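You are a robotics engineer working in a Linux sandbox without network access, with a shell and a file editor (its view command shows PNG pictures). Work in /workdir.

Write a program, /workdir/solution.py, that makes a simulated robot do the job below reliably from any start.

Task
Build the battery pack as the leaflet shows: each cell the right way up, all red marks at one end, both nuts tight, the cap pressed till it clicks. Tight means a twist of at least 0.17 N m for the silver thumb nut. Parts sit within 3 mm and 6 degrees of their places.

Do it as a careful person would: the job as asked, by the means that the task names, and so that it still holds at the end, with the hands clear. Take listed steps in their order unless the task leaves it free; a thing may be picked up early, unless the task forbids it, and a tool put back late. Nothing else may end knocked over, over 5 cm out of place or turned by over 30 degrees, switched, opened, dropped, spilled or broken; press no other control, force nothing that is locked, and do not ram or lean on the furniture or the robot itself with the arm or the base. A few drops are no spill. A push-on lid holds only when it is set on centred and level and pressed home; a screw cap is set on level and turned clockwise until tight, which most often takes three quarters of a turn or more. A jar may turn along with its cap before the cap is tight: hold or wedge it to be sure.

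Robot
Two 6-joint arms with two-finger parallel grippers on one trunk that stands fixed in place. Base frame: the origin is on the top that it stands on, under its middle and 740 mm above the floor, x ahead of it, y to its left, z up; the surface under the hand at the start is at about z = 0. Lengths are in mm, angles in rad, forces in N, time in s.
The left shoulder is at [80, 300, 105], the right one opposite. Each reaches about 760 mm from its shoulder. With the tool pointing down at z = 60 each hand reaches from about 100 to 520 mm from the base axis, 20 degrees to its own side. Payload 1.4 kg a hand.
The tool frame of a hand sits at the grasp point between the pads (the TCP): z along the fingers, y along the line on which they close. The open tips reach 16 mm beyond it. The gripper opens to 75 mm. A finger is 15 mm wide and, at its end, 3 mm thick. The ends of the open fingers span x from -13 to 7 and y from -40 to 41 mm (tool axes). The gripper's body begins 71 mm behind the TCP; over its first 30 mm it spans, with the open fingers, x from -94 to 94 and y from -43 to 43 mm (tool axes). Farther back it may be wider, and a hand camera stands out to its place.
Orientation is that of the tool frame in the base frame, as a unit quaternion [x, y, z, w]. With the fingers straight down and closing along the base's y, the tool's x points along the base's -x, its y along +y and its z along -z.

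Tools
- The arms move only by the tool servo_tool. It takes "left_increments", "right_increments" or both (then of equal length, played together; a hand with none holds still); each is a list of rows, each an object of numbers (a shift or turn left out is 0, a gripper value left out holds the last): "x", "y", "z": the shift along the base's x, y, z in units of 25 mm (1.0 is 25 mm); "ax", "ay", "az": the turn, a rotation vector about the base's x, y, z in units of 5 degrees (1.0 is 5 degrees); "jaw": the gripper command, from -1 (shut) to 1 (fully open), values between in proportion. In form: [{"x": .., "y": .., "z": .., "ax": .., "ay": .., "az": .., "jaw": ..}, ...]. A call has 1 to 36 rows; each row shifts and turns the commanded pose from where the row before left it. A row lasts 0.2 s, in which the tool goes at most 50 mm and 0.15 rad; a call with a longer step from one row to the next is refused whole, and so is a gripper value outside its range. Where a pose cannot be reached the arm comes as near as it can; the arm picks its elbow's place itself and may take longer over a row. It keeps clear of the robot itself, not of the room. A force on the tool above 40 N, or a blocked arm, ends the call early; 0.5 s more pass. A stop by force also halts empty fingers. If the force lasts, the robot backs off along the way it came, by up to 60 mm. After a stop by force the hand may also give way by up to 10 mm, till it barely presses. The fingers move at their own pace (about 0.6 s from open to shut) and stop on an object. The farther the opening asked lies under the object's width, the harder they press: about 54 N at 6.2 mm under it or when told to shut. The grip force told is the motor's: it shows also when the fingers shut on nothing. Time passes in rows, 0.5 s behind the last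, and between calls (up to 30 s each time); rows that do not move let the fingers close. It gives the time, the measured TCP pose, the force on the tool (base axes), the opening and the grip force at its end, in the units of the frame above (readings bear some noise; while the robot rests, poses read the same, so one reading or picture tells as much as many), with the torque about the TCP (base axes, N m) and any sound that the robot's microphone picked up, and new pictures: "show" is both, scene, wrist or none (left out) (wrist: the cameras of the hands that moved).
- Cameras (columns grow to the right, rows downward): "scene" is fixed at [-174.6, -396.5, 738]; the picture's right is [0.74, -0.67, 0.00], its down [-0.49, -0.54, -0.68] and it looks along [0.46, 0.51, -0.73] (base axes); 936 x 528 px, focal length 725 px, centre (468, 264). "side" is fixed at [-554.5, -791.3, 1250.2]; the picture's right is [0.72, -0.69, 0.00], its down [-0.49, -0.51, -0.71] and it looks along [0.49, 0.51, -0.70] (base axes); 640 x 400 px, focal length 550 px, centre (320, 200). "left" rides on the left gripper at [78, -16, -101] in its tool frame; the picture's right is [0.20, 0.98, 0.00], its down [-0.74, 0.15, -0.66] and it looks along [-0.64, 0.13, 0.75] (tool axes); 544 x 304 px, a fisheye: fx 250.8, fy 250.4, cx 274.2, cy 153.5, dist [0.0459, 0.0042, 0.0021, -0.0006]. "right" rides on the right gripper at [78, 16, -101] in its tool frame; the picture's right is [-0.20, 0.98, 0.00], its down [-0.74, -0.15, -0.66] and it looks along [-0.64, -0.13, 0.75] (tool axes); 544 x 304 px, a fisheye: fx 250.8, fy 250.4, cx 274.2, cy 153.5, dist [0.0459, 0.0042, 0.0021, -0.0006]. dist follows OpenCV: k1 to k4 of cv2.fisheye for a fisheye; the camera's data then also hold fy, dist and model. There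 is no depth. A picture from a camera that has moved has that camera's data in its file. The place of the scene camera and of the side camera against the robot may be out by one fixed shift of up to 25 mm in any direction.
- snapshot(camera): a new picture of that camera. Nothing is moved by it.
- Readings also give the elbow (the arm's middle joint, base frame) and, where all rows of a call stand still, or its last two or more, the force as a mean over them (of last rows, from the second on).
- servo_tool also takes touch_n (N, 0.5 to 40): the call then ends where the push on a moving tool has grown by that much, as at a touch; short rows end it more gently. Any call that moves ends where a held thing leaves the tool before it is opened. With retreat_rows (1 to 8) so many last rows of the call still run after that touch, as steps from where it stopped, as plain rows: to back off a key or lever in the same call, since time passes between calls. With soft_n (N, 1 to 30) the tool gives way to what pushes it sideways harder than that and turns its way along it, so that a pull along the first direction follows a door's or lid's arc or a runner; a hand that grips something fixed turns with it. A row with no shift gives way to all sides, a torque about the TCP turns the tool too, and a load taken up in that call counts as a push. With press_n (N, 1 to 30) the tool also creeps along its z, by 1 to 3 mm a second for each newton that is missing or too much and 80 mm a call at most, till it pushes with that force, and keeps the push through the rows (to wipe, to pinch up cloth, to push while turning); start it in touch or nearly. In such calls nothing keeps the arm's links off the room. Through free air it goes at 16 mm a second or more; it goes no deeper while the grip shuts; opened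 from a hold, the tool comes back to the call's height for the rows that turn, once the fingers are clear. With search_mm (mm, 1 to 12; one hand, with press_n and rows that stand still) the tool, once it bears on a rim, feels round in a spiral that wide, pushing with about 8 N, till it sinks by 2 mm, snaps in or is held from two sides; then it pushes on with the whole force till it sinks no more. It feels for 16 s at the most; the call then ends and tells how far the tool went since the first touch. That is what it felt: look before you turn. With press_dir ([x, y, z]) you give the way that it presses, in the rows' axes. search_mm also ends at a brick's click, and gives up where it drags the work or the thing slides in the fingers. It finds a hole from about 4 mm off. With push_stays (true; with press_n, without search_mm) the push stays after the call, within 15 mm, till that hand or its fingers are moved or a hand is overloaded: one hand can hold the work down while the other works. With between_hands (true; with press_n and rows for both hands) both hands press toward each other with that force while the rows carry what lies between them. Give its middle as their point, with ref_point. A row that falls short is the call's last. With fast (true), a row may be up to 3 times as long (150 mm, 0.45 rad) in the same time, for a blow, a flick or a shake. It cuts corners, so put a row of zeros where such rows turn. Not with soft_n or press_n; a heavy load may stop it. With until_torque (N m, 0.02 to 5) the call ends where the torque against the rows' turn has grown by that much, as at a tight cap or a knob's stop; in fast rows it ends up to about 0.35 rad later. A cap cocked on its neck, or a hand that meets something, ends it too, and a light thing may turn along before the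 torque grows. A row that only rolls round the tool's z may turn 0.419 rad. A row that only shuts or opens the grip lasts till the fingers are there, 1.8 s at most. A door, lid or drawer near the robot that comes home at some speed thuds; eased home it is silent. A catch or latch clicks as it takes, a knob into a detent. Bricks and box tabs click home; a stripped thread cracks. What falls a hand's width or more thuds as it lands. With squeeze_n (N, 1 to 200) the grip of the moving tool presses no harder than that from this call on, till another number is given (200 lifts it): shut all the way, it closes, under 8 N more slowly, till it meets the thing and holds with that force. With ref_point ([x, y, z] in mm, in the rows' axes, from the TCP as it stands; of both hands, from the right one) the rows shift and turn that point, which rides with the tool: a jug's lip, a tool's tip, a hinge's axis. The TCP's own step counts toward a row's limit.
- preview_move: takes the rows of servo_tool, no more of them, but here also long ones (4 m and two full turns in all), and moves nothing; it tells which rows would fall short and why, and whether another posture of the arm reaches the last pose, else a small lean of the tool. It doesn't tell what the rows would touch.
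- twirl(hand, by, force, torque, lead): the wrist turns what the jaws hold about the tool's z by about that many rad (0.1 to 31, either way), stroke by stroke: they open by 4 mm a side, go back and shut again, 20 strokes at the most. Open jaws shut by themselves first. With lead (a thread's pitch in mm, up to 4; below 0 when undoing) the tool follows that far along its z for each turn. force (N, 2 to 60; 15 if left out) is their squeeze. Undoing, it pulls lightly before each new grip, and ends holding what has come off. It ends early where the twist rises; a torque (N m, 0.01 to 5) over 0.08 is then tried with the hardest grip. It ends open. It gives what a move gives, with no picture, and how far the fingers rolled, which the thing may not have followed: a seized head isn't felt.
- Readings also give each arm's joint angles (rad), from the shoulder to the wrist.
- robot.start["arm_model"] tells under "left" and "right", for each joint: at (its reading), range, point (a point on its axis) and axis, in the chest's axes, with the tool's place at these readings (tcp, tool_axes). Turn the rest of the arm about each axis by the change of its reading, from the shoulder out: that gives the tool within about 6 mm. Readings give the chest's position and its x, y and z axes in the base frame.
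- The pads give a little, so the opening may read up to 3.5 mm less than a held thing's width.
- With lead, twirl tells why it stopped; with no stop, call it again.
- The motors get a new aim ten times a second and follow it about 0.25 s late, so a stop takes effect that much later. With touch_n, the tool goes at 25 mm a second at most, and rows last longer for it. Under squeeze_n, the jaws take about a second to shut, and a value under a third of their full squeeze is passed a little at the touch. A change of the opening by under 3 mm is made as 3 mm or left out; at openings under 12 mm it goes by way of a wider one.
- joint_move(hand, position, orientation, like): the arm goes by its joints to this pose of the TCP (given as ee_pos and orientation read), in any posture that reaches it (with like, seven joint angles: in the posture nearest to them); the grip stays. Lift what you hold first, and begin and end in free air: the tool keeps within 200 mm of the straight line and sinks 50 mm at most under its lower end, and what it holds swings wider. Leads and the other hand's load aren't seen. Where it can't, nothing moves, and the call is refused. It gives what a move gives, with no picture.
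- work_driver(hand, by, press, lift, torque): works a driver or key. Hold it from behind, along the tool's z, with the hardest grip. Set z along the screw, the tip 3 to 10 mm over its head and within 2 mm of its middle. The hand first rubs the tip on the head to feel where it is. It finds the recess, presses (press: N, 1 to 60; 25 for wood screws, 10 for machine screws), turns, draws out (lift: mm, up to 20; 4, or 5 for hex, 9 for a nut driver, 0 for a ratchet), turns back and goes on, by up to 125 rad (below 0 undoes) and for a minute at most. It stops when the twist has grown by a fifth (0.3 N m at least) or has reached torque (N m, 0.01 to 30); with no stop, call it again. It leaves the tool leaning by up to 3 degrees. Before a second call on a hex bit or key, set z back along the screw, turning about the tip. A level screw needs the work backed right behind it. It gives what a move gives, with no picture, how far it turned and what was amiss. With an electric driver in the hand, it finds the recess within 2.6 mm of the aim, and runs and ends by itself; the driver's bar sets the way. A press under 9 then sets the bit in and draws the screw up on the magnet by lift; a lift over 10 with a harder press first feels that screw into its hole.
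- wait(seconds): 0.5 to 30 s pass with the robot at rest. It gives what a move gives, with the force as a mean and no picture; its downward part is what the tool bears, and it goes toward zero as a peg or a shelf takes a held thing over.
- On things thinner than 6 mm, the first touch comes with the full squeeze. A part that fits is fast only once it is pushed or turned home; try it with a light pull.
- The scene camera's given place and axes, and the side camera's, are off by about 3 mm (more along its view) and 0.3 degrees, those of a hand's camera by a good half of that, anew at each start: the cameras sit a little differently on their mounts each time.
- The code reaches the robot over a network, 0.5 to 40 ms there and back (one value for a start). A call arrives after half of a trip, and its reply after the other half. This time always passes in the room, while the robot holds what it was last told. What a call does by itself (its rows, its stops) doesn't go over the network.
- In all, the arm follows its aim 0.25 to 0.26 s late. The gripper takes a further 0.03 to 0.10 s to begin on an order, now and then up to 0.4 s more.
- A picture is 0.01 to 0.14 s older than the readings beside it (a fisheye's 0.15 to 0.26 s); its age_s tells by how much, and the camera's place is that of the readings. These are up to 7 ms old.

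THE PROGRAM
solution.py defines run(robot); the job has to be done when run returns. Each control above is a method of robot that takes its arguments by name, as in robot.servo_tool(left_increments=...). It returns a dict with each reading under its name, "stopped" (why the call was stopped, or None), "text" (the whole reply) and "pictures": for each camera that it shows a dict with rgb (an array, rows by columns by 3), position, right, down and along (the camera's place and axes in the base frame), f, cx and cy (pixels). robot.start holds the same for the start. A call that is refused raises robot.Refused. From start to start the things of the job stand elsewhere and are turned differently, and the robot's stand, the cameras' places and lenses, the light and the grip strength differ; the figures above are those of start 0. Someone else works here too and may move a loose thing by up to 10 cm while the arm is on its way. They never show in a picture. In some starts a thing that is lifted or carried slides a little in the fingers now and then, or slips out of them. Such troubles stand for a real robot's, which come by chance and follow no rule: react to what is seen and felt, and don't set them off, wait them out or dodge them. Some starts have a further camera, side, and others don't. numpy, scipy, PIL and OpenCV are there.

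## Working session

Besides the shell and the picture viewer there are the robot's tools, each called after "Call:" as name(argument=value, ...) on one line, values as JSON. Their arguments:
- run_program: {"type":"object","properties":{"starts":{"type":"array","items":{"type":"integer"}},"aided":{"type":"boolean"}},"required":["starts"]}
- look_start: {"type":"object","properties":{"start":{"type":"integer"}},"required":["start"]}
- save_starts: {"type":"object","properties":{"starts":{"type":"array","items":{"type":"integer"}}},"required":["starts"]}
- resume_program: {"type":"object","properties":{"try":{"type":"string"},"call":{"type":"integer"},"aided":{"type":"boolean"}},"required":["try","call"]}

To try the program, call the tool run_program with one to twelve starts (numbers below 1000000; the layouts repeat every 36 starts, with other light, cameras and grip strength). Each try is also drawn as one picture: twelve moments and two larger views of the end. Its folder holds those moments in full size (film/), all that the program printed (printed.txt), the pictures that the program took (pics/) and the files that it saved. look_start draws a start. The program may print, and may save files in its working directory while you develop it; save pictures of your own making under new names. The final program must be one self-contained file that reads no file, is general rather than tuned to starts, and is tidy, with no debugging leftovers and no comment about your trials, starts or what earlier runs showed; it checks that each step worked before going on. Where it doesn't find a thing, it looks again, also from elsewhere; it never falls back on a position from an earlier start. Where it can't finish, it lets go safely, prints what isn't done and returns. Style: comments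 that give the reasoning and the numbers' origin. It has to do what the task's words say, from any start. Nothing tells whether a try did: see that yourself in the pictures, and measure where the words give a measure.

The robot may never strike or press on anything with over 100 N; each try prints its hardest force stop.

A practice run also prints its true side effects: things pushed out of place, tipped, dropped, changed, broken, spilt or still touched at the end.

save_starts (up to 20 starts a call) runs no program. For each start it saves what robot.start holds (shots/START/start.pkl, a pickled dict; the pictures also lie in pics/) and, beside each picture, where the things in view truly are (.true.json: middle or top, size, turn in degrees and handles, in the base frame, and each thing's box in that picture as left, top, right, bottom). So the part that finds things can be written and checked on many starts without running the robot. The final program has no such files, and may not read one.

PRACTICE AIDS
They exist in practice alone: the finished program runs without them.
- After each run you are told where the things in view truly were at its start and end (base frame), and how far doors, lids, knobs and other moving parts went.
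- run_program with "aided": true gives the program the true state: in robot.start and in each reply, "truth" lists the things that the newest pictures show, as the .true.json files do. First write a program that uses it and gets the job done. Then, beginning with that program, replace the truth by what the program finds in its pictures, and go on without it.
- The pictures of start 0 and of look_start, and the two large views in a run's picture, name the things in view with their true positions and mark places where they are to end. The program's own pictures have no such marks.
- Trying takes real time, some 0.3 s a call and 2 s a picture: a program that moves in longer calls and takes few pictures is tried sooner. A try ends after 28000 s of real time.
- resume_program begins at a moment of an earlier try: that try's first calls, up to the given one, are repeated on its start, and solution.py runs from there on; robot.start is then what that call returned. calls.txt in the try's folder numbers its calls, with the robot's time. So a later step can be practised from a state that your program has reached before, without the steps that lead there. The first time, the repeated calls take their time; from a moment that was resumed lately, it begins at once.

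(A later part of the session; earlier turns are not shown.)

Call:
run_program(starts=[152,44,116,42,150,107,143,53,157,166,39,69])

```text
start 152: the program ran to its end; ended at 1765 s after 1751 calls; force stops 0; side effects: none; picture: runs/054_start152/film.png
truly, at the start (base frame, mm): cell case middle [416.0, 300.0, 51.0], turned 161.0 degrees; teal cell middle [208.0, 654.0, 33.0], turned 37.0 degrees; teal cell middle [364.0, 526.0, 39.0], turned -82.0 degrees; teal cell middle [236.0, 546.0, 15.0], turned -86.0 degrees; teal cell middle [239.0, 502.0, 15.0], turned -86.0 degrees; teal cell middle [370.0, 481.0, 39.0], turned -82.0 degrees; teal cell middle [375.0, 437.0, 39.0], turned -82.0 degrees; teal cell middle [243.0, 454.0, 15.0], turned -86.0 degrees; teal cell middle [246.0, 412.0, 15.0], turned -86.0 degrees; yellow side panel middle [438.0, 500.0, 31.0], turned -87.0 degrees; yellow side panel middle [478.0, 502.0, 31.0], turned -87.0 degrees; white cell frame middle [102.0, 39.0, 8.0], turned 96.0 degrees; red contact plate middle [164.0, 252.0, 6.0], turned 139.0 degrees; blue bridge plate middle [133.0, 371.0, 6.0], turned 78.0 degrees; black contact plate middle [477.0, 624.0, 6.0], turned -112.0 degrees; green balance board middle [269.0, 292.0, 16.0], turned 107.0 degrees
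truly, at the end (base frame, mm): cell case middle [167.0, -61.0, 51.0], turned 97.0 degrees; teal cell middle [183.0, -95.0, 37.0], turned -122.0 degrees; teal cell middle [154.0, -50.0, 36.0], turned -152.0 degrees; teal cell middle [175.0, -24.0, 36.0], turned 10.0 degrees; teal cell middle [151.0, -26.0, 36.0], turned 106.0 degrees; teal cell middle [178.0, -48.0, 36.0], turned -152.0 degrees; teal cell middle [159.0, -98.0, 37.0], turned -137.0 degrees; teal cell middle [157.0, -75.0, 37.0], turned 118.0 degrees; teal cell middle [181.0, -72.0, 36.0], turned -18.0 degrees; yellow side panel middle [142.0, -63.0, 37.0], turned 97.0 degrees; yellow side panel middle [193.0, -58.0, 37.0], turned 97.0 degrees; white cell frame middle [167.0, -61.0, 68.0], turned 97.0 degrees; red contact plate middle [170.0, -97.0, 75.0], turned -83.0 degrees; blue bridge plate middle [167.0, -62.0, 75.0], turned -84.0 degrees; black contact plate middle [163.0, -26.0, 75.0], turned 97.0 degrees; green balance board middle [167.0, -61.0, 84.0], turned 96.0 degrees
703 s: the red plate is not where it was
built 1757.8 cpu 203 MB 236

start 44: the program ran to its end; ended at 1657 s after 1701 calls; force stops 0; side effects: none; picture: runs/054_start44/film.png
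truly, at the start (base frame, mm): cell case middle [416.0, 300.0, 51.0], turned 161.0 degrees; teal cell middle [208.0, 654.0, 33.0], turned 37.0 degrees; teal cell middle [364.0, 526.0, 39.0], turned -82.0 degrees; teal cell middle [236.0, 546.0, 15.0], turned -86.0 degrees; teal cell middle [239.0, 502.0, 15.0], turned -86.0 degrees; teal cell middle [370.0, 481.0, 39.0], turned -82.0 degrees; teal cell middle [375.0, 437.0, 39.0], turned -82.0 degrees; teal cell middle [243.0, 454.0, 15.0], turned -86.0 degrees; teal cell middle [246.0, 412.0, 15.0], turned -86.0 degrees; yellow side panel middle [438.0, 500.0, 31.0], turned -87.0 degrees; yellow side panel middle [478.0, 502.0, 31.0], turned -87.0 degrees; white cell frame middle [102.0, 39.0, 8.0], turned 96.0 degrees; red contact plate middle [164.0, 252.0, 6.0], turned 139.0 degrees; blue bridge plate middle [133.0, 371.0, 6.0], turned 78.0 degrees; black contact plate middle [477.0, 624.0, 6.0], turned -112.0 degrees; green balance board middle [269.0, 292.0, 16.0], turned 107.0 degrees
truly, at the end (base frame, mm): cell case middle [171.0, -61.0, 51.0], turned 97.0 degrees; teal cell middle [187.0, -94.0, 37.0], turned -76.0 degrees; teal cell middle [158.0, -51.0, 36.0], turned -151.0 degrees; teal cell middle [178.0, -23.0, 36.0], turned 15.0 degrees; teal cell middle [154.0, -26.0, 36.0], turned 121.0 degrees; teal cell middle [181.0, -47.0, 36.0], turned -151.0 degrees; teal cell middle [163.0, -98.0, 37.0], turned -136.0 degrees; teal cell middle [184.0, -71.0, 36.0], turned 162.0 degrees; teal cell middle [160.0, -74.0, 36.0], turned -60.0 degrees; yellow side panel middle [146.0, -63.0, 37.0], turned 97.0 degrees; yellow side panel middle [196.0, -56.0, 37.0], turned 97.0 degrees; white cell frame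 middle [171.0, -61.0, 68.0], turned 98.0 degrees; red contact plate middle [175.0, -97.0, 75.0], turned -82.0 degrees; blue bridge plate middle [172.0, -61.0, 75.0], turned -82.0 degrees; black contact plate middle [166.0, -25.0, 75.0], turned 98.0 degrees; green balance board middle [170.0, -61.0, 84.0], turned 97.0 degrees
936 s: the nut is not where it was
built 1649.5 cpu 179 MB 220

start 116: the program ran to its end; ended at 1636 s after 1729 calls; force stops 0; side effects: none; picture: runs/054_start116/film.png
truly, at the start (base frame, mm): cell case middle [416.0, 300.0, 51.0], turned 161.0 degrees; teal cell middle [208.0, 654.0, 33.0], turned 37.0 degrees; teal cell middle [364.0, 526.0, 39.0], turned -82.0 degrees; teal cell middle [236.0, 546.0, 15.0], turned -86.0 degrees; teal cell middle [239.0, 502.0, 15.0], turned -86.0 degrees; teal cell middle [370.0, 481.0, 39.0], turned -82.0 degrees; teal cell middle [375.0, 437.0, 39.0], turned -82.0 degrees; teal cell middle [243.0, 454.0, 15.0], turned -86.0 degrees; teal cell middle [246.0, 412.0, 15.0], turned -86.0 degrees; yellow side panel middle [438.0, 500.0, 31.0], turned -87.0 degrees; yellow side panel middle [478.0, 502.0, 31.0], turned -87.0 degrees; white cell frame middle [102.0, 39.0, 8.0], turned 96.0 degrees; red contact plate middle [164.0, 252.0, 6.0], turned 139.0 degrees; blue bridge plate middle [133.0, 371.0, 6.0], turned 78.0 degrees; black contact plate middle [477.0, 624.0, 6.0], turned -112.0 degrees; green balance board middle [269.0, 292.0, 16.0], turned 107.0 degrees
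truly, at the end (base frame, mm): cell case middle [170.0, -60.0, 51.0], turned 97.0 degrees; teal cell middle [186.0, -95.0, 36.0], turned -77.0 degrees; teal cell middle [156.0, -50.0, 36.0], turned 163.0 degrees; teal cell middle [183.0, -71.0, 36.0], turned -46.0 degrees; teal cell middle [154.0, -26.0, 36.0], turned 165.0 degrees; teal cell middle [181.0, -47.0, 36.0], turned -151.0 degrees; teal cell middle [162.0, -98.0, 37.0], turned -137.0 degrees; teal cell middle [160.0, -73.0, 37.0], turned -77.0 degrees; teal cell middle [177.0, -23.0, 36.0], turned 164.0 degrees; yellow side panel middle [146.0, -63.0, 37.0], turned 97.0 degrees; yellow side panel middle [195.0, -57.0, 37.0], turned 97.0 degrees; white cell frame middle [170.0, -60.0, 68.0], turned 97.0 degrees; red contact plate middle [174.0, -96.0, 75.0], turned -83.0 degrees; blue bridge plate middle [170.0, -61.0, 75.0], turned -84.0 degrees; black contact plate middle [166.0, -25.0, 75.0], turned 97.0 degrees; green balance board middle [170.0, -60.0, 84.0], turned 97.0 degrees
built 1628.3 cpu 179 MB 238

start 42: the program ran to its end; ended at 1632 s after 1771 calls; force stops 0; side effects: none; picture: runs/054_start42/film.png
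truly, at the start (base frame, mm): cell case middle [145.0, 66.0, 51.0], turned 81.0 degrees; teal cell middle [336.0, 221.0, 33.0], turned 168.0 degrees; teal cell middle [351.0, 68.0, 39.0], turned -91.0 degrees; teal cell middle [255.0, 154.0, 15.0], turned -90.0 degrees; teal cell middle [255.0, 109.0, 15.0], turned -90.0 degrees; teal cell middle [350.0, 23.0, 39.0], turned -91.0 degrees; teal cell middle [349.0, -22.0, 39.0], turned -91.0 degrees; teal cell middle [255.0, 61.0, 15.0], turned -90.0 degrees; teal cell middle [255.0, 19.0, 15.0], turned -90.0 degrees; yellow side panel middle [414.0, 87.0, 31.0], turned -78.0 degrees; yellow side panel middle [453.0, 95.0, 31.0], turned -78.0 degrees; white cell frame middle [235.0, -162.0, 18.0], turned -27.0 degrees; red contact plate middle [369.0, -101.0, 6.0], turned -145.0 degrees; blue bridge plate middle [424.0, 214.0, 6.0], turned 175.0 degrees; black contact plate middle [453.0, 0.0, 6.0], turned -91.0 degrees; green balance board middle [190.0, -348.0, 12.0], turned 112.0 degrees
truly, at the end (base frame, mm): cell case middle [173.0, -2.0, 51.0], turned 98.0 degrees; teal cell middle [167.0, -40.0, 36.0], turned -94.0 degrees; teal cell middle [159.0, 8.0, 37.0], turned -129.0 degrees; teal cell middle [156.0, 32.0, 37.0], turned -74.0 degrees; teal cell middle [163.0, -16.0, 37.0], turned 154.0 degrees; teal cell middle [183.0, 11.0, 37.0], turned -159.0 degrees; teal cell middle [190.0, -36.0, 36.0], turned -69.0 degrees; teal cell middle [179.0, 35.0, 37.0], turned 12.0 degrees; teal cell middle [187.0, -13.0, 37.0], turned -14.0 degrees; yellow side panel middle [147.0, -7.0, 37.0], turned -82.0 degrees; yellow side panel middle [198.0, 0.0, 37.0], turned -82.0 degrees; white cell frame middle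 [173.0, -3.0, 68.0], turned 98.0 degrees; red contact plate middle [179.0, -38.0, 75.0], turned -81.0 degrees; blue bridge plate middle [173.0, -3.0, 75.0], turned 98.0 degrees; black contact plate middle [168.0, 33.0, 75.0], turned -82.0 degrees; green balance board middle [173.0, -2.0, 84.0], turned 98.0 degrees
built 1624.2 cpu 185 MB 239

start 150: the program ran to its end; ended at 1687 s after 1770 calls; force stops 0; side effects: none; picture: runs/054_start150/film.png
truly, at the start (base frame, mm): cell case middle [145.0, 66.0, 51.0], turned 81.0 degrees; teal cell middle [336.0, 221.0, 33.0], turned 168.0 degrees; teal cell middle [351.0, 68.0, 39.0], turned -91.0 degrees; teal cell middle [255.0, 154.0, 15.0], turned -90.0 degrees; teal cell middle [255.0, 109.0, 15.0], turned -90.0 degrees; teal cell middle [350.0, 23.0, 39.0], turned -91.0 degrees; teal cell middle [349.0, -22.0, 39.0], turned -91.0 degrees; teal cell middle [255.0, 61.0, 15.0], turned -90.0 degrees; teal cell middle [255.0, 19.0, 15.0], turned -90.0 degrees; yellow side panel middle [414.0, 87.0, 31.0], turned -78.0 degrees; yellow side panel middle [453.0, 95.0, 31.0], turned -78.0 degrees; white cell frame middle [235.0, -162.0, 18.0], turned -27.0 degrees; red contact plate middle [369.0, -101.0, 6.0], turned -145.0 degrees; blue bridge plate middle [424.0, 214.0, 6.0], turned 175.0 degrees; black contact plate middle [453.0, 0.0, 6.0], turned -91.0 degrees; green balance board middle [190.0, -348.0, 12.0], turned 112.0 degrees
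truly, at the end (base frame, mm): cell case middle [169.0, 2.0, 51.0], turned 97.0 degrees; teal cell middle [179.0, 15.0, 36.0], turned 115.0 degrees; teal cell middle [161.0, -35.0, 37.0], turned 4.0 degrees; teal cell middle [153.0, 36.0, 36.0], turned -31.0 degrees; teal cell middle [159.0, -12.0, 36.0], turned 102.0 degrees; teal cell middle [155.0, 12.0, 36.0], turned -129.0 degrees; teal cell middle [185.0, -33.0, 37.0], turned -55.0 degrees; teal cell middle [177.0, 39.0, 36.0], turned -4.0 degrees; teal cell middle [183.0, -9.0, 36.0], turned -16.0 degrees; yellow side panel middle [144.0, -2.0, 37.0], turned -84.0 degrees; yellow side panel middle [195.0, 4.0, 37.0], turned -83.0 degrees; white cell frame middle [169.0, 2.0, 68.0], turned 97.0 degrees; red contact plate middle [173.0, -33.0, 75.0], turned -83.0 degrees; blue bridge plate middle [168.0, 1.0, 75.0], turned 97.0 degrees; black contact plate middle [165.0, 38.0, 75.0], turned -83.0 degrees; green balance board middle [169.0, 2.0, 84.0], turned 97.0 degrees
1279 s: the nut does not go down
built 1676.0 cpu 200 MB 233

start 107: the program ran to its end; ended at 1672 s after 1305 calls; force stops 0; side effects: none; picture: runs/054_start107/film.png
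truly, at the start (base frame, mm): cell case middle [321.0, -86.0, 51.0], turned -91.0 degrees; teal cell middle [406.0, 210.0, 33.0], turned -26.0 degrees; teal cell middle [320.0, 127.0, 33.0], turned 122.0 degrees; teal cell middle [255.0, 154.0, 15.0], turned -90.0 degrees; teal cell middle [255.0, 109.0, 15.0], turned -90.0 degrees; teal cell middle [365.0, 62.0, 39.0], turned -90.0 degrees; teal cell middle [365.0, 17.0, 39.0], turned -90.0 degrees; teal cell middle [255.0, 61.0, 15.0], turned -90.0 degrees; teal cell middle [255.0, 19.0, 15.0], turned -90.0 degrees; yellow side panel middle [426.0, 80.0, 31.0], turned -99.0 degrees; yellow side panel middle [465.0, 74.0, 31.0], turned -99.0 degrees; white cell frame middle [148.0, -63.0, 5.0], turned -104.0 degrees; red contact plate middle [277.0, -198.0, 6.0], turned 157.0 degrees; blue bridge plate middle [441.0, -74.0, 6.0], turned 148.0 degrees; black contact plate middle [340.0, 251.0, 6.0], turned 161.0 degrees; green balance board middle [231.0, -385.0, 14.0], turned -160.0 degrees
truly, at the end (base frame, mm): cell case middle [166.0, -65.0, 51.0], turned -78.0 degrees; teal cell middle [156.0, -80.0, 36.0], turned 45.0 degrees; teal cell middle [162.0, -103.0, 36.0], turned -169.0 degrees; teal cell middle [180.0, -74.0, 36.0], turned -2.0 degrees; teal cell middle [170.0, -28.0, 36.0], turned -17.0 degrees; teal cell middle [185.0, -98.0, 36.0], turned 78.0 degrees; teal cell middle [175.0, -51.0, 36.0], turned -175.0 degrees; yellow side panel middle [191.0, -61.0, 37.0], turned -77.0 degrees; yellow side panel middle [141.0, -72.0, 37.0], turned -78.0 degrees; white cell frame middle [165.0, -65.0, 68.0], turned -78.0 degrees; red contact plate middle [159.0, -30.0, 75.0], turned -79.0 degrees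; blue bridge plate middle [164.0, -65.0, 75.0], turned -78.0 degrees; green balance board middle [166.0, -65.0, 84.0], turned -78.0 degrees; grey pack cover middle [166.0, -65.0, 93.0], turned -78.0 degrees; silver thumb nut middle [179.0, -124.0, 99.0], turned 69.0 degrees; silver thumb nut middle [153.0, -7.0, 99.0], turned -72.0 degrees
187 s: the cap is not where it was
built 1666.0 cpu 231 MB 250

start 143: the program ran to its end; ended at 1648 s after 1350 calls; force stops 0; side effects: none; picture: runs/054_start143/film.png
truly, at the start (base frame, mm): cell case middle [321.0, -86.0, 51.0], turned -91.0 degrees; teal cell middle [406.0, 210.0, 33.0], turned -26.0 degrees; teal cell middle [320.0, 127.0, 33.0], turned 122.0 degrees; teal cell middle [255.0, 154.0, 15.0], turned -90.0 degrees; teal cell middle [255.0, 109.0, 15.0], turned -90.0 degrees; teal cell middle [365.0, 62.0, 39.0], turned -90.0 degrees; teal cell middle [365.0, 17.0, 39.0], turned -90.0 degrees; teal cell middle [255.0, 61.0, 15.0], turned -90.0 degrees; teal cell middle [255.0, 19.0, 15.0], turned -90.0 degrees; yellow side panel middle [426.0, 80.0, 31.0], turned -99.0 degrees; yellow side panel middle [465.0, 74.0, 31.0], turned -99.0 degrees; white cell frame middle [148.0, -63.0, 5.0], turned -104.0 degrees; red contact plate middle [277.0, -198.0, 6.0], turned 157.0 degrees; blue bridge plate middle [441.0, -74.0, 6.0], turned 148.0 degrees; black contact plate middle [340.0, 251.0, 6.0], turned 161.0 degrees; green balance board middle [231.0, -385.0, 14.0], turned -160.0 degrees
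truly, at the end (base frame, mm): cell case middle [166.0, -61.0, 51.0], turned -77.0 degrees; teal cell middle [147.0, -29.0, 37.0], turned -102.0 degrees; teal cell middle [157.0, -75.0, 36.0], turned 46.0 degrees; teal cell middle [152.0, -52.0, 37.0], turned 6.0 degrees; teal cell middle [163.0, -98.0, 36.0], turned -173.0 degrees; teal cell middle [180.0, -70.0, 36.0], turned 135.0 degrees; teal cell middle [170.0, -23.0, 37.0], turned 29.0 degrees; teal cell middle [186.0, -93.0, 36.0], turned 92.0 degrees; teal cell middle [175.0, -47.0, 37.0], turned -116.0 degrees; yellow side panel middle [191.0, -55.0, 37.0], turned -77.0 degrees; yellow side panel middle [142.0, -67.0, 37.0], turned -78.0 degrees; white cell frame middle [166.0, -61.0, 68.0], turned -78.0 degrees; red contact plate middle [159.0, -26.0, 75.0], turned -77.0 degrees; black contact plate middle [175.0, -96.0, 75.0], turned 102.0 degrees; green balance board middle [167.0, -61.0, 84.0], turned -77.0 degrees; grey pack cover middle [167.0, -61.0, 93.0], turned -77.0 degrees
built 1639.8 cpu 201 MB 244

start 53: the program ran to its end; ended at 1800 s after 1085 calls; force stops 1, the hardest at 46 N; side effects: none; picture: runs/054_start53/film.png
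truly, at the start (base frame, mm): cell case middle [348.0, -130.0, 51.0], turned -86.0 degrees; teal cell middle [319.0, 204.0, 33.0], turned -116.0 degrees; teal cell middle [350.0, 103.0, 39.0], turned -100.0 degrees; teal cell middle [214.0, 153.0, 15.0], turned -89.0 degrees; teal cell middle [215.0, 108.0, 15.0], turned -89.0 degrees; teal cell middle [342.0, 59.0, 39.0], turned -100.0 degrees; teal cell middle [335.0, 14.0, 39.0], turned -100.0 degrees; teal cell middle [216.0, 60.0, 15.0], turned -89.0 degrees; teal cell middle [217.0, 18.0, 15.0], turned -89.0 degrees; yellow side panel middle [423.0, 59.0, 31.0], turned -83.0 degrees; yellow side panel middle [463.0, 64.0, 31.0], turned -83.0 degrees; white cell frame middle [218.0, -363.0, 20.0], turned -40.0 degrees; red contact plate middle [490.0, -39.0, 6.0], turned 50.0 degrees; blue bridge plate middle [471.0, -104.0, 6.0], turned -83.0 degrees; black contact plate middle [520.0, 171.0, 6.0], turned -156.0 degrees; green balance board middle [199.0, -152.0, 17.0], turned -65.0 degrees
truly, at the end (base frame, mm): cell case middle [269.0, -76.0, 51.0], turned -76.0 degrees; teal cell middle [284.0, -85.0, 37.0], turned -148.0 degrees; teal cell middle [290.0, -108.0, 36.0], turned -39.0 degrees; teal cell middle [266.0, -113.0, 36.0], turned -145.0 degrees; teal cell middle [260.0, -90.0, 36.0], turned -27.0 degrees; teal cell middle [249.0, -44.0, 37.0], turned -102.0 degrees; teal cell middle [278.0, -62.0, 37.0], turned -70.0 degrees; teal cell middle [255.0, -67.0, 36.0], turned -20.0 degrees; yellow side panel middle [294.0, -70.0, 37.0], turned -76.0 degrees; yellow side panel middle [245.0, -82.0, 37.0], turned -76.0 degrees; white cell frame middle [269.0, -76.0, 68.0], turned -77.0 degrees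; red contact plate middle [261.0, -40.0, 75.0], turned 104.0 degrees; green balance board middle [270.0, -76.0, 84.0], turned -76.0 degrees; grey pack cover middle [269.0, -76.0, 93.0], turned -76.0 degrees; silver thumb nut middle [255.0, -18.0, 100.0], turned 66.0 degrees; silver thumb nut middle [283.0, -134.0, 98.0], turned -129.0 degrees
1667 s: servo_tool was refused: row 1 steps farther than a row can; nothing moved
built 1789.5 cpu 199 MB 237

start 157: the program ran to its end; ended at 1047 s after 558 calls; force stops 0; side effects: none; picture: runs/054_start157/film.png
truly, at the start (base frame, mm): cell case middle [346.0, 85.0, 51.0], turned -75.0 degrees; teal cell middle [318.0, 371.0, 33.0], turned 165.0 degrees; teal cell middle [372.0, 345.0, 39.0], turned -87.0 degrees; teal cell middle [229.0, 374.0, 15.0], turned -83.0 degrees; teal cell middle [234.0, 329.0, 15.0], turned -83.0 degrees; teal cell middle [374.0, 300.0, 39.0], turned -87.0 degrees; teal cell middle [377.0, 255.0, 39.0], turned -87.0 degrees; teal cell middle [240.0, 282.0, 15.0], turned -83.0 degrees; teal cell middle [246.0, 240.0, 15.0], turned -83.0 degrees; yellow side panel middle [453.0, 239.0, 31.0], turned -86.0 degrees; yellow side panel middle [493.0, 242.0, 31.0], turned -86.0 degrees; white cell frame middle [136.0, 123.0, 11.0], turned -93.0 degrees; red contact plate middle [182.0, -80.0, 6.0], turned 148.0 degrees; blue bridge plate middle [448.0, 26.0, 6.0], turned 173.0 degrees; black contact plate middle [172.0, 94.0, 6.0], turned 178.0 degrees; green balance board middle [367.0, -144.0, 18.0], turned -92.0 degrees
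truly, at the end (base frame, mm): cell case middle [252.0, 35.0, 51.0], turned -82.0 degrees; teal cell middle [259.0, 72.0, 37.0], turned 144.0 degrees; teal cell middle [266.0, 25.0, 37.0], turned -169.0 degrees; teal cell middle [356.0, -5.0, 33.0], turned -160.0 degrees; teal cell middle [262.0, 48.0, 37.0], turned 89.0 degrees; teal cell middle [241.0, 21.0, 37.0], turned -154.0 degrees; teal cell middle [235.0, 69.0, 37.0], turned -169.0 degrees; teal cell middle [238.0, 45.0, 37.0], turned 133.0 degrees; teal cell middle [245.0, -2.0, 37.0], turned -18.0 degrees; yellow side panel middle [277.0, 38.0, 37.0], turned -83.0 degrees; yellow side panel middle [227.0, 32.0, 37.0], turned -83.0 degrees; white cell frame middle [136.0, 123.0, 11.0], turned -93.0 degrees; red contact plate middle [182.0, -80.0, 6.0], turned 148.0 degrees; blue bridge plate middle [448.0, 26.0, 6.0], turned 173.0 degrees; black contact plate middle [172.0, 94.0, 6.0], turned 178.0 degrees; green balance board middle [367.0, -144.0, 18.0], turned -92.0 degrees
598 s: the case is not where it was
683 s: the case is not where it was
770 s: the case is not where it was
855 s: the case is not where it was
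940 s: the case is not where it was
1023 s: the case is not where it was
STOPPED at 11 put in the cell at x 36, y 12 of the case the case is not where it was

start 166: the program ran to its end; ended at 1986 s after 1083 calls; force stops 0; side effects: none; picture: runs/054_start166/film.png
truly, at the start (base frame, mm): cell case middle [136.0, 4.0, 51.0], turned 66.0 degrees; teal cell middle [414.0, 217.0, 33.0], turned 66.0 degrees; teal cell middle [361.0, 148.0, 39.0], turned -95.0 degrees; teal cell middle [261.0, 232.0, 15.0], turned -93.0 degrees; teal cell middle [259.0, 187.0, 15.0], turned -93.0 degrees; teal cell middle [357.0, 104.0, 39.0], turned -95.0 degrees; teal cell middle [353.0, 59.0, 39.0], turned -95.0 degrees; teal cell middle [257.0, 140.0, 15.0], turned -93.0 degrees; teal cell middle [255.0, 97.0, 15.0], turned -93.0 degrees; yellow side panel middle [459.0, 144.0, 31.0], turned -87.0 degrees; yellow side panel middle [499.0, 146.0, 31.0], turned -87.0 degrees; white cell frame middle [421.0, -65.0, 5.0], turned 60.0 degrees; blue bridge plate middle [498.0, 8.0, 6.0], turned -97.0 degrees; black contact plate middle [325.0, 286.0, 6.0], turned -100.0 degrees; green balance board middle [353.0, -349.0, 6.0], turned -176.0 degrees; grey pack cover middle [195.0, -202.0, 18.0], turned 137.0 degrees
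truly, at the end (base frame, mm): cell case middle [238.0, -38.0, 51.0], turned 97.0 degrees; teal cell middle [230.0, -75.0, 37.0], turned 12.0 degrees; teal cell middle [225.0, -27.0, 36.0], turned -134.0 degrees; teal cell middle [222.0, -3.0, 36.0], turned -76.0 degrees; teal cell middle [245.0, -1.0, 36.0], turned 31.0 degrees; teal cell middle [248.0, -24.0, 36.0], turned -179.0 degrees; teal cell middle [254.0, -72.0, 36.0], turned -59.0 degrees; teal cell middle [228.0, -51.0, 37.0], turned -120.0 degrees; teal cell middle [252.0, -48.0, 36.0], turned -30.0 degrees; yellow side panel middle [212.0, -42.0, 37.0], turned -83.0 degrees; yellow side panel middle [262.0, -34.0, 37.0], turned -83.0 degrees; white cell frame middle [238.0, -38.0, 68.0], turned 97.0 degrees; blue bridge plate middle [238.0, -38.0, 75.0], turned 96.0 degrees; black contact plate middle [234.0, -2.0, 75.0], turned 97.0 degrees; green balance board middle [238.0, -38.0, 84.0], turned 97.0 degrees; grey pack cover middle [238.0, -38.0, 93.0], turned 97.0 degrees
1140 s: no hand can get at the board
built 1980.1 cpu 273 MB 268

start 39: the program ran to its end; ended at 1926 s after 1136 calls; force stops 0; side effects: none; picture: runs/054_start39/film.png
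truly, at the start (base frame, mm): cell case middle [103.0, -116.0, 51.0], turned -60.0 degrees; teal cell middle [375.0, 217.0, 33.0], turned -50.0 degrees; teal cell middle [365.0, 107.0, 39.0], turned -90.0 degrees; teal cell middle [281.0, 193.0, 15.0], turned -109.0 degrees; teal cell middle [267.0, 150.0, 15.0], turned -109.0 degrees; teal cell middle [365.0, 62.0, 39.0], turned -90.0 degrees; teal cell middle [365.0, 17.0, 39.0], turned -90.0 degrees; teal cell middle [252.0, 106.0, 15.0], turned -109.0 degrees; teal cell middle [238.0, 65.0, 15.0], turned -109.0 degrees; yellow side panel middle [431.0, 67.0, 31.0], turned -71.0 degrees; yellow side panel middle [469.0, 80.0, 31.0], turned -71.0 degrees; white cell frame middle [207.0, -282.0, 17.0], turned -125.0 degrees; red contact plate middle [280.0, -168.0, 6.0], turned -79.0 degrees; blue bridge plate middle [295.0, -108.0, 6.0], turned 5.0 degrees; black contact plate middle [434.0, -47.0, 6.0], turned -78.0 degrees; green balance board middle [402.0, -110.0, 3.0], turned 6.0 degrees
truly, at the end (base frame, mm): cell case middle [223.0, -46.0, 51.0], turned -86.0 degrees; teal cell middle [208.0, -11.0, 37.0], turned 166.0 degrees; teal cell middle [212.0, -58.0, 36.0], turned -174.0 degrees; teal cell middle [238.0, -80.0, 36.0], turned -79.0 degrees; teal cell middle [213.0, -82.0, 36.0], turned 149.0 degrees; teal cell middle [236.0, -57.0, 36.0], turned -10.0 degrees; teal cell middle [232.0, -9.0, 37.0], turned 20.0 degrees; teal cell middle [234.0, -33.0, 37.0], turned 25.0 degrees; teal cell middle [210.0, -35.0, 37.0], turned -6.0 degrees; yellow side panel middle [247.0, -44.0, 37.0], turned -86.0 degrees; yellow side panel middle [197.0, -47.0, 37.0], turned -86.0 degrees; white cell frame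 middle [223.0, -46.0, 68.0], turned -86.0 degrees; red contact plate middle [219.0, -10.0, 75.0], turned 94.0 degrees; blue bridge plate middle [222.0, -46.0, 75.0], turned -86.0 degrees; black contact plate middle [225.0, -83.0, 75.0], turned -86.0 degrees; green balance board middle [223.0, -46.0, 84.0], turned -86.0 degrees
1187 s: the nut does not go down
1266 s: the nut does not go down
1343 s: the nut does not go down
1454 s: the nut does not go down
1566 s: the nut does not go down
built 1918.8 cpu 203 MB 259

start 69: the program ran to its end; ended at 2022 s after 1372 calls; force stops 0; side effects: none; picture: runs/054_start69/film.png
truly, at the start (base frame, mm): cell case middle [309.0, -130.0, 51.0], turned -90.0 degrees; teal cell middle [325.0, 242.0, 33.0], turned -10.0 degrees; teal cell middle [360.0, 124.0, 39.0], turned -97.0 degrees; teal cell middle [187.0, 138.0, 15.0], turned -78.0 degrees; teal cell middle [196.0, 94.0, 15.0], turned -78.0 degrees; teal cell middle [355.0, 79.0, 39.0], turned -97.0 degrees; teal cell middle [349.0, 35.0, 39.0], turned -97.0 degrees; teal cell middle [206.0, 48.0, 15.0], turned -78.0 degrees; teal cell middle [215.0, 6.0, 15.0], turned -78.0 degrees; yellow side panel middle [423.0, 94.0, 31.0], turned -95.0 degrees; yellow side panel middle [463.0, 91.0, 31.0], turned -95.0 degrees; white cell frame middle [347.0, -375.0, 18.0], turned 95.0 degrees; red contact plate middle [465.0, -199.0, 6.0], turned 161.0 degrees; black contact plate middle [518.0, 144.0, 6.0], turned 13.0 degrees; green balance board middle [412.0, -129.0, 15.0], turned -63.0 degrees; grey pack cover middle [189.0, -360.0, 12.0], turned -78.0 degrees
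truly, at the end (base frame, mm): cell case middle [287.0, 6.0, 51.0], turned -83.0 degrees; teal cell middle [301.0, -4.0, 36.0], turned 165.0 degrees; teal cell middle [274.0, 17.0, 36.0], turned -48.0 degrees; teal cell middle [298.0, 20.0, 36.0], turned -46.0 degrees; teal cell middle [277.0, -7.0, 36.0], turned 180.0 degrees; teal cell middle [295.0, 43.0, 37.0], turned -90.0 degrees; teal cell middle [280.0, -30.0, 36.0], turned 163.0 degrees; teal cell middle [304.0, -28.0, 36.0], turned -48.0 degrees; yellow side panel middle [313.0, 10.0, 37.0], turned -83.0 degrees; yellow side panel middle [262.0, 3.0, 37.0], turned -83.0 degrees; white cell frame middle [288.0, 7.0, 68.0], turned -83.0 degrees; red contact plate middle [283.0, 43.0, 75.0], turned -83.0 degrees; green balance board middle [288.0, 7.0, 84.0], turned -83.0 degrees; grey pack cover middle [288.0, 7.0, 93.0], turned -83.0 degrees; silver thumb nut middle [280.0, 66.0, 99.0], turned -78.0 degrees; silver thumb nut middle [295.0, -53.0, 99.0], turned -91.0 degrees
1010 s: the board does not go in
1137 s: the board does not go in
built 2014.6 cpu 204 MB 231
```

```bash
cd /workdir; grep -v preview runs/054_start157/trace.txt | awk '/STEP 10/{p=1} p' | grep -v "look_round\|^[0-9]* t.*settle" | cut -c1-170 | sed -n '1,200p' | grep -n "fit[0-9]\|FAILED\|STEP\|approach" | tail -n +8 | head -50
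```

```text
33:   # fit113 r cell q0.68 n45 ok d[0.7, -0.2, 0.1] [-0.0, 0.1, -0.0] sd[1.5, 0.7, 1.5]
35:372 t509.2 attempt>fit>insert>approach><genexpr>>tour>travel n25  r[240.4, 9.6, 145.2] F[-2, -5, -4] w16.9  
36:373 t509.9 attempt>fit>insert>approach><genexpr>>see>look n1 {'show': 'wrist'} r[240.4, 9.6, 145.3] F[0, -1, 0] w16.9  
37:   # fit114 r case q0.67 n105 ok d[-0.3, -0.4, -0.4] [-0.3, -0.0, -0.1] sd[1.4, 1.3, 1.2]
38:   # fit115 r cell q0.53 n45 ok d[0.1, -0.0, -0.1] [-0.0, 0.1, -0.0] sd[1.0, 0.3, 1.3]
41:   # fit116 r case q0.66 n109 ok d[0.3, 0.4, 0.2] [-0.2, 0.1, -0.1] sd[1.1, 0.9, 1.1]
42:   # fit117 r cell q0.52 n45 ok d[0.0, 0.0, 0.0] [-0.1, 0.0, 0.0] sd[1.0, 0.2, 1.3]
51:   # fit118 r case q0.60 n108 ok d[0.2, 0.1, -0.3] [-0.2, -0.0, -0.1] sd[1.1, 0.9, 1.0]
52:   # fit119 r cell q0.66 n34 ok d[0.0, 0.0, 1.3] [0.8, -1.4, 0.0] sd[1.3, 1.0, 2.4]
54:   # STEP 11 put in the cell at x 36, y 12 of the case
59:   # fit120 l cell q0.68 n76 ok d[-1.7, -1.7, 1.8] [0.5, -0.8, 0.0] sd[3.4, 3.1, 4.3]
62:   # fit121 l cell q0.70 n76 ok d[-1.6, 0.8, 0.5] [-0.3, -0.9, -0.1] sd[2.1, 0.5, 1.1]
69:   # fit122 l cell q0.53 n27 ok d[-0.3, -0.0, -0.4] [0.0, 0.4, -0.0] sd[1.9, 0.7, 1.1]
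73:   # fit123 l cell q0.33 n26 BAD d[0.1, -0.0, -0.1] [0.1, -0.0, -0.0] sd[1.6, 0.4, 0.7]
76:   # fit124 r cell q0.70 n20 ok d[-0.3, 0.9, 0.7] [0.1, -0.1, 0.1] sd[2.0, 2.0, 2.0]
79:   # fit125 r cell q0.74 n19 ok d[0.1, 0.2, 0.8] [0.0, -0.3, 0.0] sd[1.1, 1.1, 1.9]
87:   # fit126 r cell q0.63 n21 ok d[-0.3, 0.0, 0.8] [0.2, -0.3, -0.0] sd[1.4, 0.6, 1.8]
89:407 t597.4 attempt>fit>insert>approach><genexpr>>tour>travel n36  r[254.4, 18.9, 145.2] F[-1, 0, 2] w16.7  
90:408 t598.1 attempt>fit>insert>approach><genexpr>>see>look n1 {'show': 'wrist'} r[254.4, 18.9, 144.9] F[0, -1, -1] w16.7  
91:   # fit127 r case q0.38 n63 BAD d[-0.1, -0.6, -0.2] [-0.1, -0.1, 0.0] sd[1.4, 1.2, 1.3]
92:   # fit128 r cell q0.00 n0 BAD d[0.0, 0.0, 0.0] [0.0, 0.0, 0.0] sd[1.5, 1.2, 2.1]
93:   # fit129 r cell q0.00 n0 BAD d[0.0, 0.0, 0.0] [0.0, 0.0, 0.0] sd[1.2, 1.4, 2.1]
94:   # fit130 r cell q0.55 n20 BAD d[0.0, -0.6, -0.7] [-0.1, -0.0, -0.0] sd[1.3, 1.4, 2.1]
95:   # fit131 r cell q0.00 n0 BAD d[0.0, 0.0, 0.0] [0.0, 0.0, 0.0] sd[1.3, 1.2, 2.0]
96:   # fit132 r cell q0.00 n0 BAD d[0.0, 0.0, 0.0] [0.0, 0.0, 0.0] sd[1.2, 1.3, 2.1]
97:   # fit133 r cell q0.00 n0 BAD d[0.0, 0.0, 0.0] [0.0, 0.0, 0.0] sd[1.3, 1.1, 2.1]
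98:   # fit134 r cell q0.97 n18 ok d[0.6, -0.6, -0.6] [-0.0, -0.0, -0.0] sd[1.3, 1.2, 2.0]
99:   # fit135 r cell q0.60 n20 ok d[0.0, 0.1, 0.4] [0.2, -0.1, -0.0] sd[0.9, 0.6, 1.7]
100:   # FAILED the case is not where it was
113:435 t682.1 attempt>fit>insert>approach><genexpr>>tour>travel n32  r[254.0, 18.0, 143.5] F[0, 0, 0] w16.7  
114:436 t682.9 attempt>fit>insert>approach><genexpr>>see>look n1 {'show': 'wrist'} r[253.8, 18.1, 143.6] F[-1, -2, 0] w16.7  
115:   # fit136 r case q0.35 n63 BAD d[0.4, 0.1, 0.1] [0.0, -0.0, -0.1] sd[1.4, 1.2, 1.3]
116:   # fit137 r cell q0.00 n0 BAD d[0.0, 0.0, 0.0] [0.0, 0.0, 0.0] sd[1.5, 1.3, 2.1]
117:   # fit138 r cell q0.00 n0 BAD d[0.0, 0.0, 0.0] [0.0, 0.0, 0.0] sd[1.2, 1.4, 2.1]
118:   # fit139 r cell q0.94 n17 ok d[1.0, 0.3, -0.5] [-0.1, -0.0, -0.0] sd[1.4, 1.2, 2.0]
119:   # fit140 r cell q0.55 n24 BAD d[0.1, 0.1, 0.1] [-0.0, 0.0, -0.0] sd[0.8, 0.8, 2.0]
120:   # fit141 r cell q0.00 n0 BAD d[0.0, 0.0, 0.0] [0.0, 0.0, 0.0] sd[0.6, 0.7, 2.0]
121:   # fit142 r cell q0.00 n0 BAD d[0.0, 0.0, 0.0] [0.0, 0.0, 0.0] sd[0.6, 0.9, 2.0]
122:   # fit143 r cell q0.00 n0 BAD d[0.0, 0.0, 0.0] [0.0, 0.0, 0.0] sd[0.7, 0.6, 2.0]
123:   # fit144 r cell q0.60 n20 ok d[0.1, 0.1, 0.4] [0.1, -0.1, -0.0] sd[0.9, 0.6, 1.6]
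124:   # FAILED the case is not where it was
137:463 t769.6 attempt>fit>insert>approach><genexpr>>tour>travel n32  r[254.2, 18.5, 143.3] F[1, -2, -2] w16.7  
138:464 t770.3 attempt>fit>insert>approach><genexpr>>see>look n1 {'show': 'wrist'} r[254.3, 18.6, 143.4] F[0, -2, 0] w16.7  
139:   # fit145 r case q0.47 n38 BAD d[0.2, 0.5, 0.1] [1.6, 0.4, -0.5] sd[1.4, 1.2, 1.3]
140:   # fit146 r cell q0.00 n0 BAD d[0.0, 0.0, 0.0] [0.0, 0.0, 0.0] sd[1.5, 1.2, 2.1]
141:   # fit147 r cell q0.00 n0 BAD d[0.0, 0.0, 0.0] [0.0, 0.0, 0.0] sd[1.2, 1.4, 2.1]
142:   # fit148 r cell q0.94 n18 ok d[0.7, 0.3, -0.3] [-0.1, -0.0, -0.0] sd[1.4, 1.2, 2.0]
143:   # fit149 r cell q0.55 n19 BAD d[0.0, 0.0, -0.1] [-0.0, 0.0, -0.0] sd[0.8, 0.8, 2.0]
144:   # fit150 r cell q0.00 n0 BAD d[0.0, 0.0, 0.0] [0.0, 0.0, 0.0] sd[0.6, 0.7, 2.0]
145:   # fit151 r cell q0.00 n0 BAD d[0.0, 0.0, 0.0] [0.0, 0.0, 0.0] sd[0.6, 0.9, 2.0]
```

```bash
cd /workdir && for s in 39 150; do echo == $s; awk '/STEP 18/{p=1} p' runs/054_start$s/trace.txt | grep "#" | grep -v "case q\|grip miss" | cut -c1-135 | sed 's/stopped in row.*one/STOP/' | head -$([ $s = 39 ] && echo 95 || echo 0); done; echo == 53; grep -n -B8 -A4 "force" runs/054_start53/trace.txt | cut -c1-260 | head -40
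```

```text
== 39
   # STEP 18 put in the nut at x -60, y 0 of the case
   # plan nut left 0.16 pitch 12 [ 2.  1. 20.]
   # fit210 l nut q0.80 n51 ok d[1.8, -0.0, -2.6] [0.3, -0.2, 0.0] sd[3.3, 3.3, 5.0]
   # fit211 l nut q0.79 n51 ok d[0.2, -0.1, -0.1] [0.2, 0.7, 0.0] sd[1.3, 1.3, 3.6]
   # width 23.8 of 23.5
   # fit212 l nut q0.78 n38 ok d[-0.0, 0.2, 1.1] [-0.4, 0.2, 0.0] sd[1.2, 0.9, 2.9]
   # fit214 l nut q0.91 n38 ok d[-0.1, 0.0, 0.3] [-0.2, 0.2, 0.0] sd[0.9, 0.8, 2.5]
   # fit216 l nut q0.93 n38 ok d[-0.1, 0.0, 0.1] [-0.1, 0.1, 0.0] sd[0.8, 0.8, 2.4]
   # lower 99 [-2.  -4.9  1.5]
   # touch [-1.3 -5.1 -0.5]
   # fit218 l nut q0.89 n39 ok d[0.4, 0.4, -1.3] [0.0, 0.2, 0.0] sd[0.7, 0.7, 2.1]
   # hover [ 0.5 -0.1  0. ]
   # lower 99 [-0.3  0.5  2.2]
   # hover [-0.  -0.5 -0.2]
   # lower 99 [-0.  -0.8  3.2]
   # hover [0.2 0.1 0.8]
   # lower 99 [-1.1  0.8 -0.6]
   # fit220 l nut q0.78 n51 ok d[0.5, 0.5, -1.1] [-0.5, 0.9, 0.0] sd[1.2, 1.3, 3.2]
   # seated True [-0.3  0.1 -0.2] [-0.5 -0.8  0. ]
   # STEP 19 run the first nut down
   # span 180 416
   # fit224 l nut q0.89 n58 ok d[0.9, 0.5, -0.7] [0.1, 0.5, -0.0] sd[1.1, 1.0, 2.4]
   # stroke 235 None [-0.17, 0.1, 0.07] 99.2
   # stroke 235 None [-0.26, 0.08, 0.02] 98.5
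   # stroke 235 None [-0.37, -0.03, 0.03] 97.9
   # stroke 235 None [-0.36, -0.05, 0.05] 97.2
   # stroke 235 None [0.07, 0.16, 0.04] 96.6
   # stroke 236 None [-0.19, -0.04, 0.07] 95.9
   # stroke 235 None [-0.35, 0.03, 0.06] 95.3
   # stroke 153 None [-0.07, 0.1, 0.05] 94.6
   # fit226 l nut q0.87 n58 ok d[-0.2, -1.4, -1.8] [0.1, 0.3, -0.0] sd[0.6, 1.4, 2.5]
   # nut [-60.    0.2  94.3] False
   # STEP 20 put in the nut at x 60, y 0 of the case
   # plan nut right 0.16 pitch 12 [ 0. -2. 20.]
   # fit227 r nut q0.89 n45 ok d[0.0, -1.0, -1.4] [0.0, 0.7, -0.0] sd[3.2, 3.2, 4.9]
   # fit228 r nut q0.93 n37 ok d[0.6, -0.2, 0.8] [0.8, 0.0, -0.0] sd[1.1, 1.4, 3.5]
   # width 22.2 of 23.5
   # fit229 r nut q0.68 n38 ok d[0.0, -0.1, 0.6] [0.2, 0.1, -0.0] sd[0.4, 1.4, 2.9]
   # fit231 r nut q0.74 n37 ok d[0.0, -0.2, -0.0] [-0.5, -0.1, -0.0] sd[0.4, 1.2, 2.6]
   # fit233 r nut q0.75 n38 ok d[-0.0, -0.1, 0.0] [-0.2, -0.0, -0.0] sd[0.3, 1.1, 2.5]
   # lower 99 [-3.3  4.7  1.9]
   # touch [-3.9  4.5 -0.4]
   # fit235 r nut q0.67 n38 ok d[-0.0, -0.4, -1.0] [-0.1, 0.2, -0.0] sd[0.3, 0.9, 2.1]
   # hover [-0.6 -0.2 -0.1]
   # lower 99 [-0.6  0.7  2.4]
   # hover [ 0.9 -0.2 -0.4]
   # lower 99 [ 0.6  0.5 -0.2]
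   # fit237 r nut q0.77 n51 ok d[0.1, -0.4, -2.2] [1.3, 1.0, -0.0] sd[1.1, 1.3, 3.2]
   # seated True [-0.   0.1 -0.9] [-1.2  1.  -0. ]
   # STEP 21 tighten the second nut
   # span 292 532
   # fit241 r nut q0.74 n58 ok d[-0.7, 0.6, -1.8] [0.0, 0.1, 0.0] sd[1.2, 0.8, 2.4]
   # stroke 78 out of reach [-0.14, 0.03, 0.0] 98.9
   # stroke 0 out of reach [-0.14, -0.01, 0.02] 98.9
   # fit243 r nut q0.72 n58 ok d[0.4, 1.1, -1.7] [-0.1, 0.1, 0.0] sd[0.6, 1.3, 2.5]
   # nut [59.9  0.  98.8] True
   # span 292 532
   # fit245 r nut q0.77 n56 ok d[-0.7, 0.3, -1.6] [0.1, 0.0, -0.0] sd[1.1, 0.7, 2.3]
   # stroke 78 out of reach [-0.08, 0.1, 0.04] 98.8
   # stroke 0 out of reach [-0.11, 0.09, 0.06] 98.8
   # fit247 r nut q0.83 n56 ok d[0.4, 1.0, -1.8] [-0.0, 0.1, 0.0] sd[0.5, 1.2, 2.5]
   # nut [59.9  0.  98.6] True
   # span 292 532
   # fit249 r nut q0.79 n58 ok d[-0.7, 0.3, -1.4] [0.0, 0.0, -0.0] sd[1.1, 0.7, 2.3]
   # stroke 75 out of reach [-0.06, 0.06, 0.02] 98.6
   # stroke 0 out of reach [-0.03, 0.02, 0.06] 98.6
   # fit251 r nut q0.78 n56 ok d[0.3, 1.0, -2.1] [0.1, 0.0, 0.0] sd[0.5, 1.3, 2.4]
   # nut [59.8  0.  98.4] True
   # FAILED the nut does not go down
   # span 292 532
   # fit255 r nut q0.84 n56 ok d[-0.6, 0.4, -1.4] [-0.0, 0.1, -0.0] sd[1.1, 0.8, 2.3]
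   # stroke 73 out of reach [-0.17, 0.22, 0.06] 98.3
   # stroke 0 out of reach [-0.12, 0.08, 0.05] 98.3
   # fit257 r nut q0.93 n58 ok d[0.4, 1.3, -2.1] [-0.0, 0.2, 0.0] sd[0.5, 1.3, 2.5]
   # nut [59.8  0.1 98.1] True
   # span 292 532
   # fit259 r nut q0.79 n54 ok d[-0.3, 0.2, -0.6] [-0.1, 0.0, -0.0] sd[1.1, 0.7, 2.3]
   # stroke 74 out of reach [-0.18, 0.09, 0.07] 98.1
   # stroke 0 out of reach [-0.12, 0.03, 0.05] 98.1
   # fit261 r nut q0.81 n58 ok d[0.4, 0.7, -1.2] [0.2, 0.2, 0.0] sd[0.5, 1.3, 2.4]
   # nut [59.8  0.1 98. ] True
   # span 292 532
   # fit263 r nut q0.75 n58 ok d[-0.6, 0.3, -1.1] [0.1, 0.0, -0.0] sd[1.0, 0.7, 2.2]
   # stroke 70 out of reach [-0.03, -0.09, 0.02] 98.0
   # stroke 0 out of reach [-0.05, -0.09, 0.03] 98.0
   # fit265 r nut q0.86 n56 ok d[0.2, 0.9, -1.5] [0.1, 0.0, 0.0] sd[0.4, 1.3, 2.4]
   # nut [59.8  0.1 97.8] True
   # FAILED the nut does not go down
   # span 292 532
   # fit269 r nut q0.77 n56 ok d[-0.5, 0.3, -1.1] [0.0, 0.1, -0.0] sd[1.1, 0.8, 2.3]
   # stroke 67 out of reach [0.09, -0.07, 0.03] 97.8
   # stroke 0 out of reach [0.06, -0.05, 0.05] 97.8
   # fit271 r nut q0.78 n58 ok d[0.2, 0.8, -1.0] [0.0, 0.2, 0.0] sd[0.4, 1.4, 2.4]
   # nut [59.7  0.1 97.6] True
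   # span 292 532
== 150
== 53
1509-997 t1662.4 attempt>run_down>hold>close_in>sight>see>look n1 {'show': 'wrist'} r[296.9, -141.6, 107.7] F[2, -7, 18] w75.0  
1510-   # fit237 r case q0.53 n202 ok d[-0.8, -6.5, -1.8] [-0.4, 0.4, -2.9] sd[2.1, 2.2, 1.0]
1511-998 t1663.5 attempt>run_down>hold>close_in>glide n2  r[294.8, -144.3, 104.0] F[-1, -17, 32] w75.0  
1512-999 t1664.3 attempt>run_down>hold>close_in>sight>see>look n1 {'show': 'wrist'} r[294.8, -144.2, 103.9] F[0, -14, 32] w75.0  
1513-   # fit238 r case q0.55 n147 BAD d[-2.3, -5.1, -5.9] [-1.2, 0.8, -0.1] sd[1.1, 1.1, 0.8]
1514-1000 t1665.1 attempt>run_down>hold>close_in>sight>glide n1  r[296.0, -143.9, 106.1] F[0, -12, 26] w75.0  
1515-1001 t1665.8 attempt>run_down>hold>close_in>sight>see>look n1 {'show': 'wrist'} r[295.9, -143.8, 106.0] F[-1, -13, 26] w75.0  
1516-   # fit239 r case q0.48 n166 ok d[-0.3, -2.9, -3.4] [-0.7, 0.2, -0.1] sd[1.1, 1.1, 0.8]
1517:1002 t1667.0 attempt>run_down>hold>close_in>glide n4  r[290.7, -143.8, 109.8] F[0, 0, 3] w75.0 stopped in row 3 (right hand): the force on the tool passed its limit at 46 N (the readings are from after the stop); the commanded pose is now the measured one
1518-   # FAILED servo_tool was refused: row 1 steps farther than a row can; nothing moved
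1519-1003 t1668.0 attempt>back_off>jaws n2  r[295.3, -143.1, 110.1] F[-1, -1, 3] w75.0  stops so far: 1, the hardest at 46 N
1520-1004 t1670.2 attempt>back_off>withdraw>glide n8  r[299.2, -144.1, 198.0] F[-1, 0, -1] w75.0  stops so far: 1, the hardest at 46 N
1521-1005 t1675.3 attempt>back_off>park>travel n22  r[277.3, -352.0, 283.5] F[0, 1, -3] w75.0  stops so far: 1, the hardest at 46 N
```

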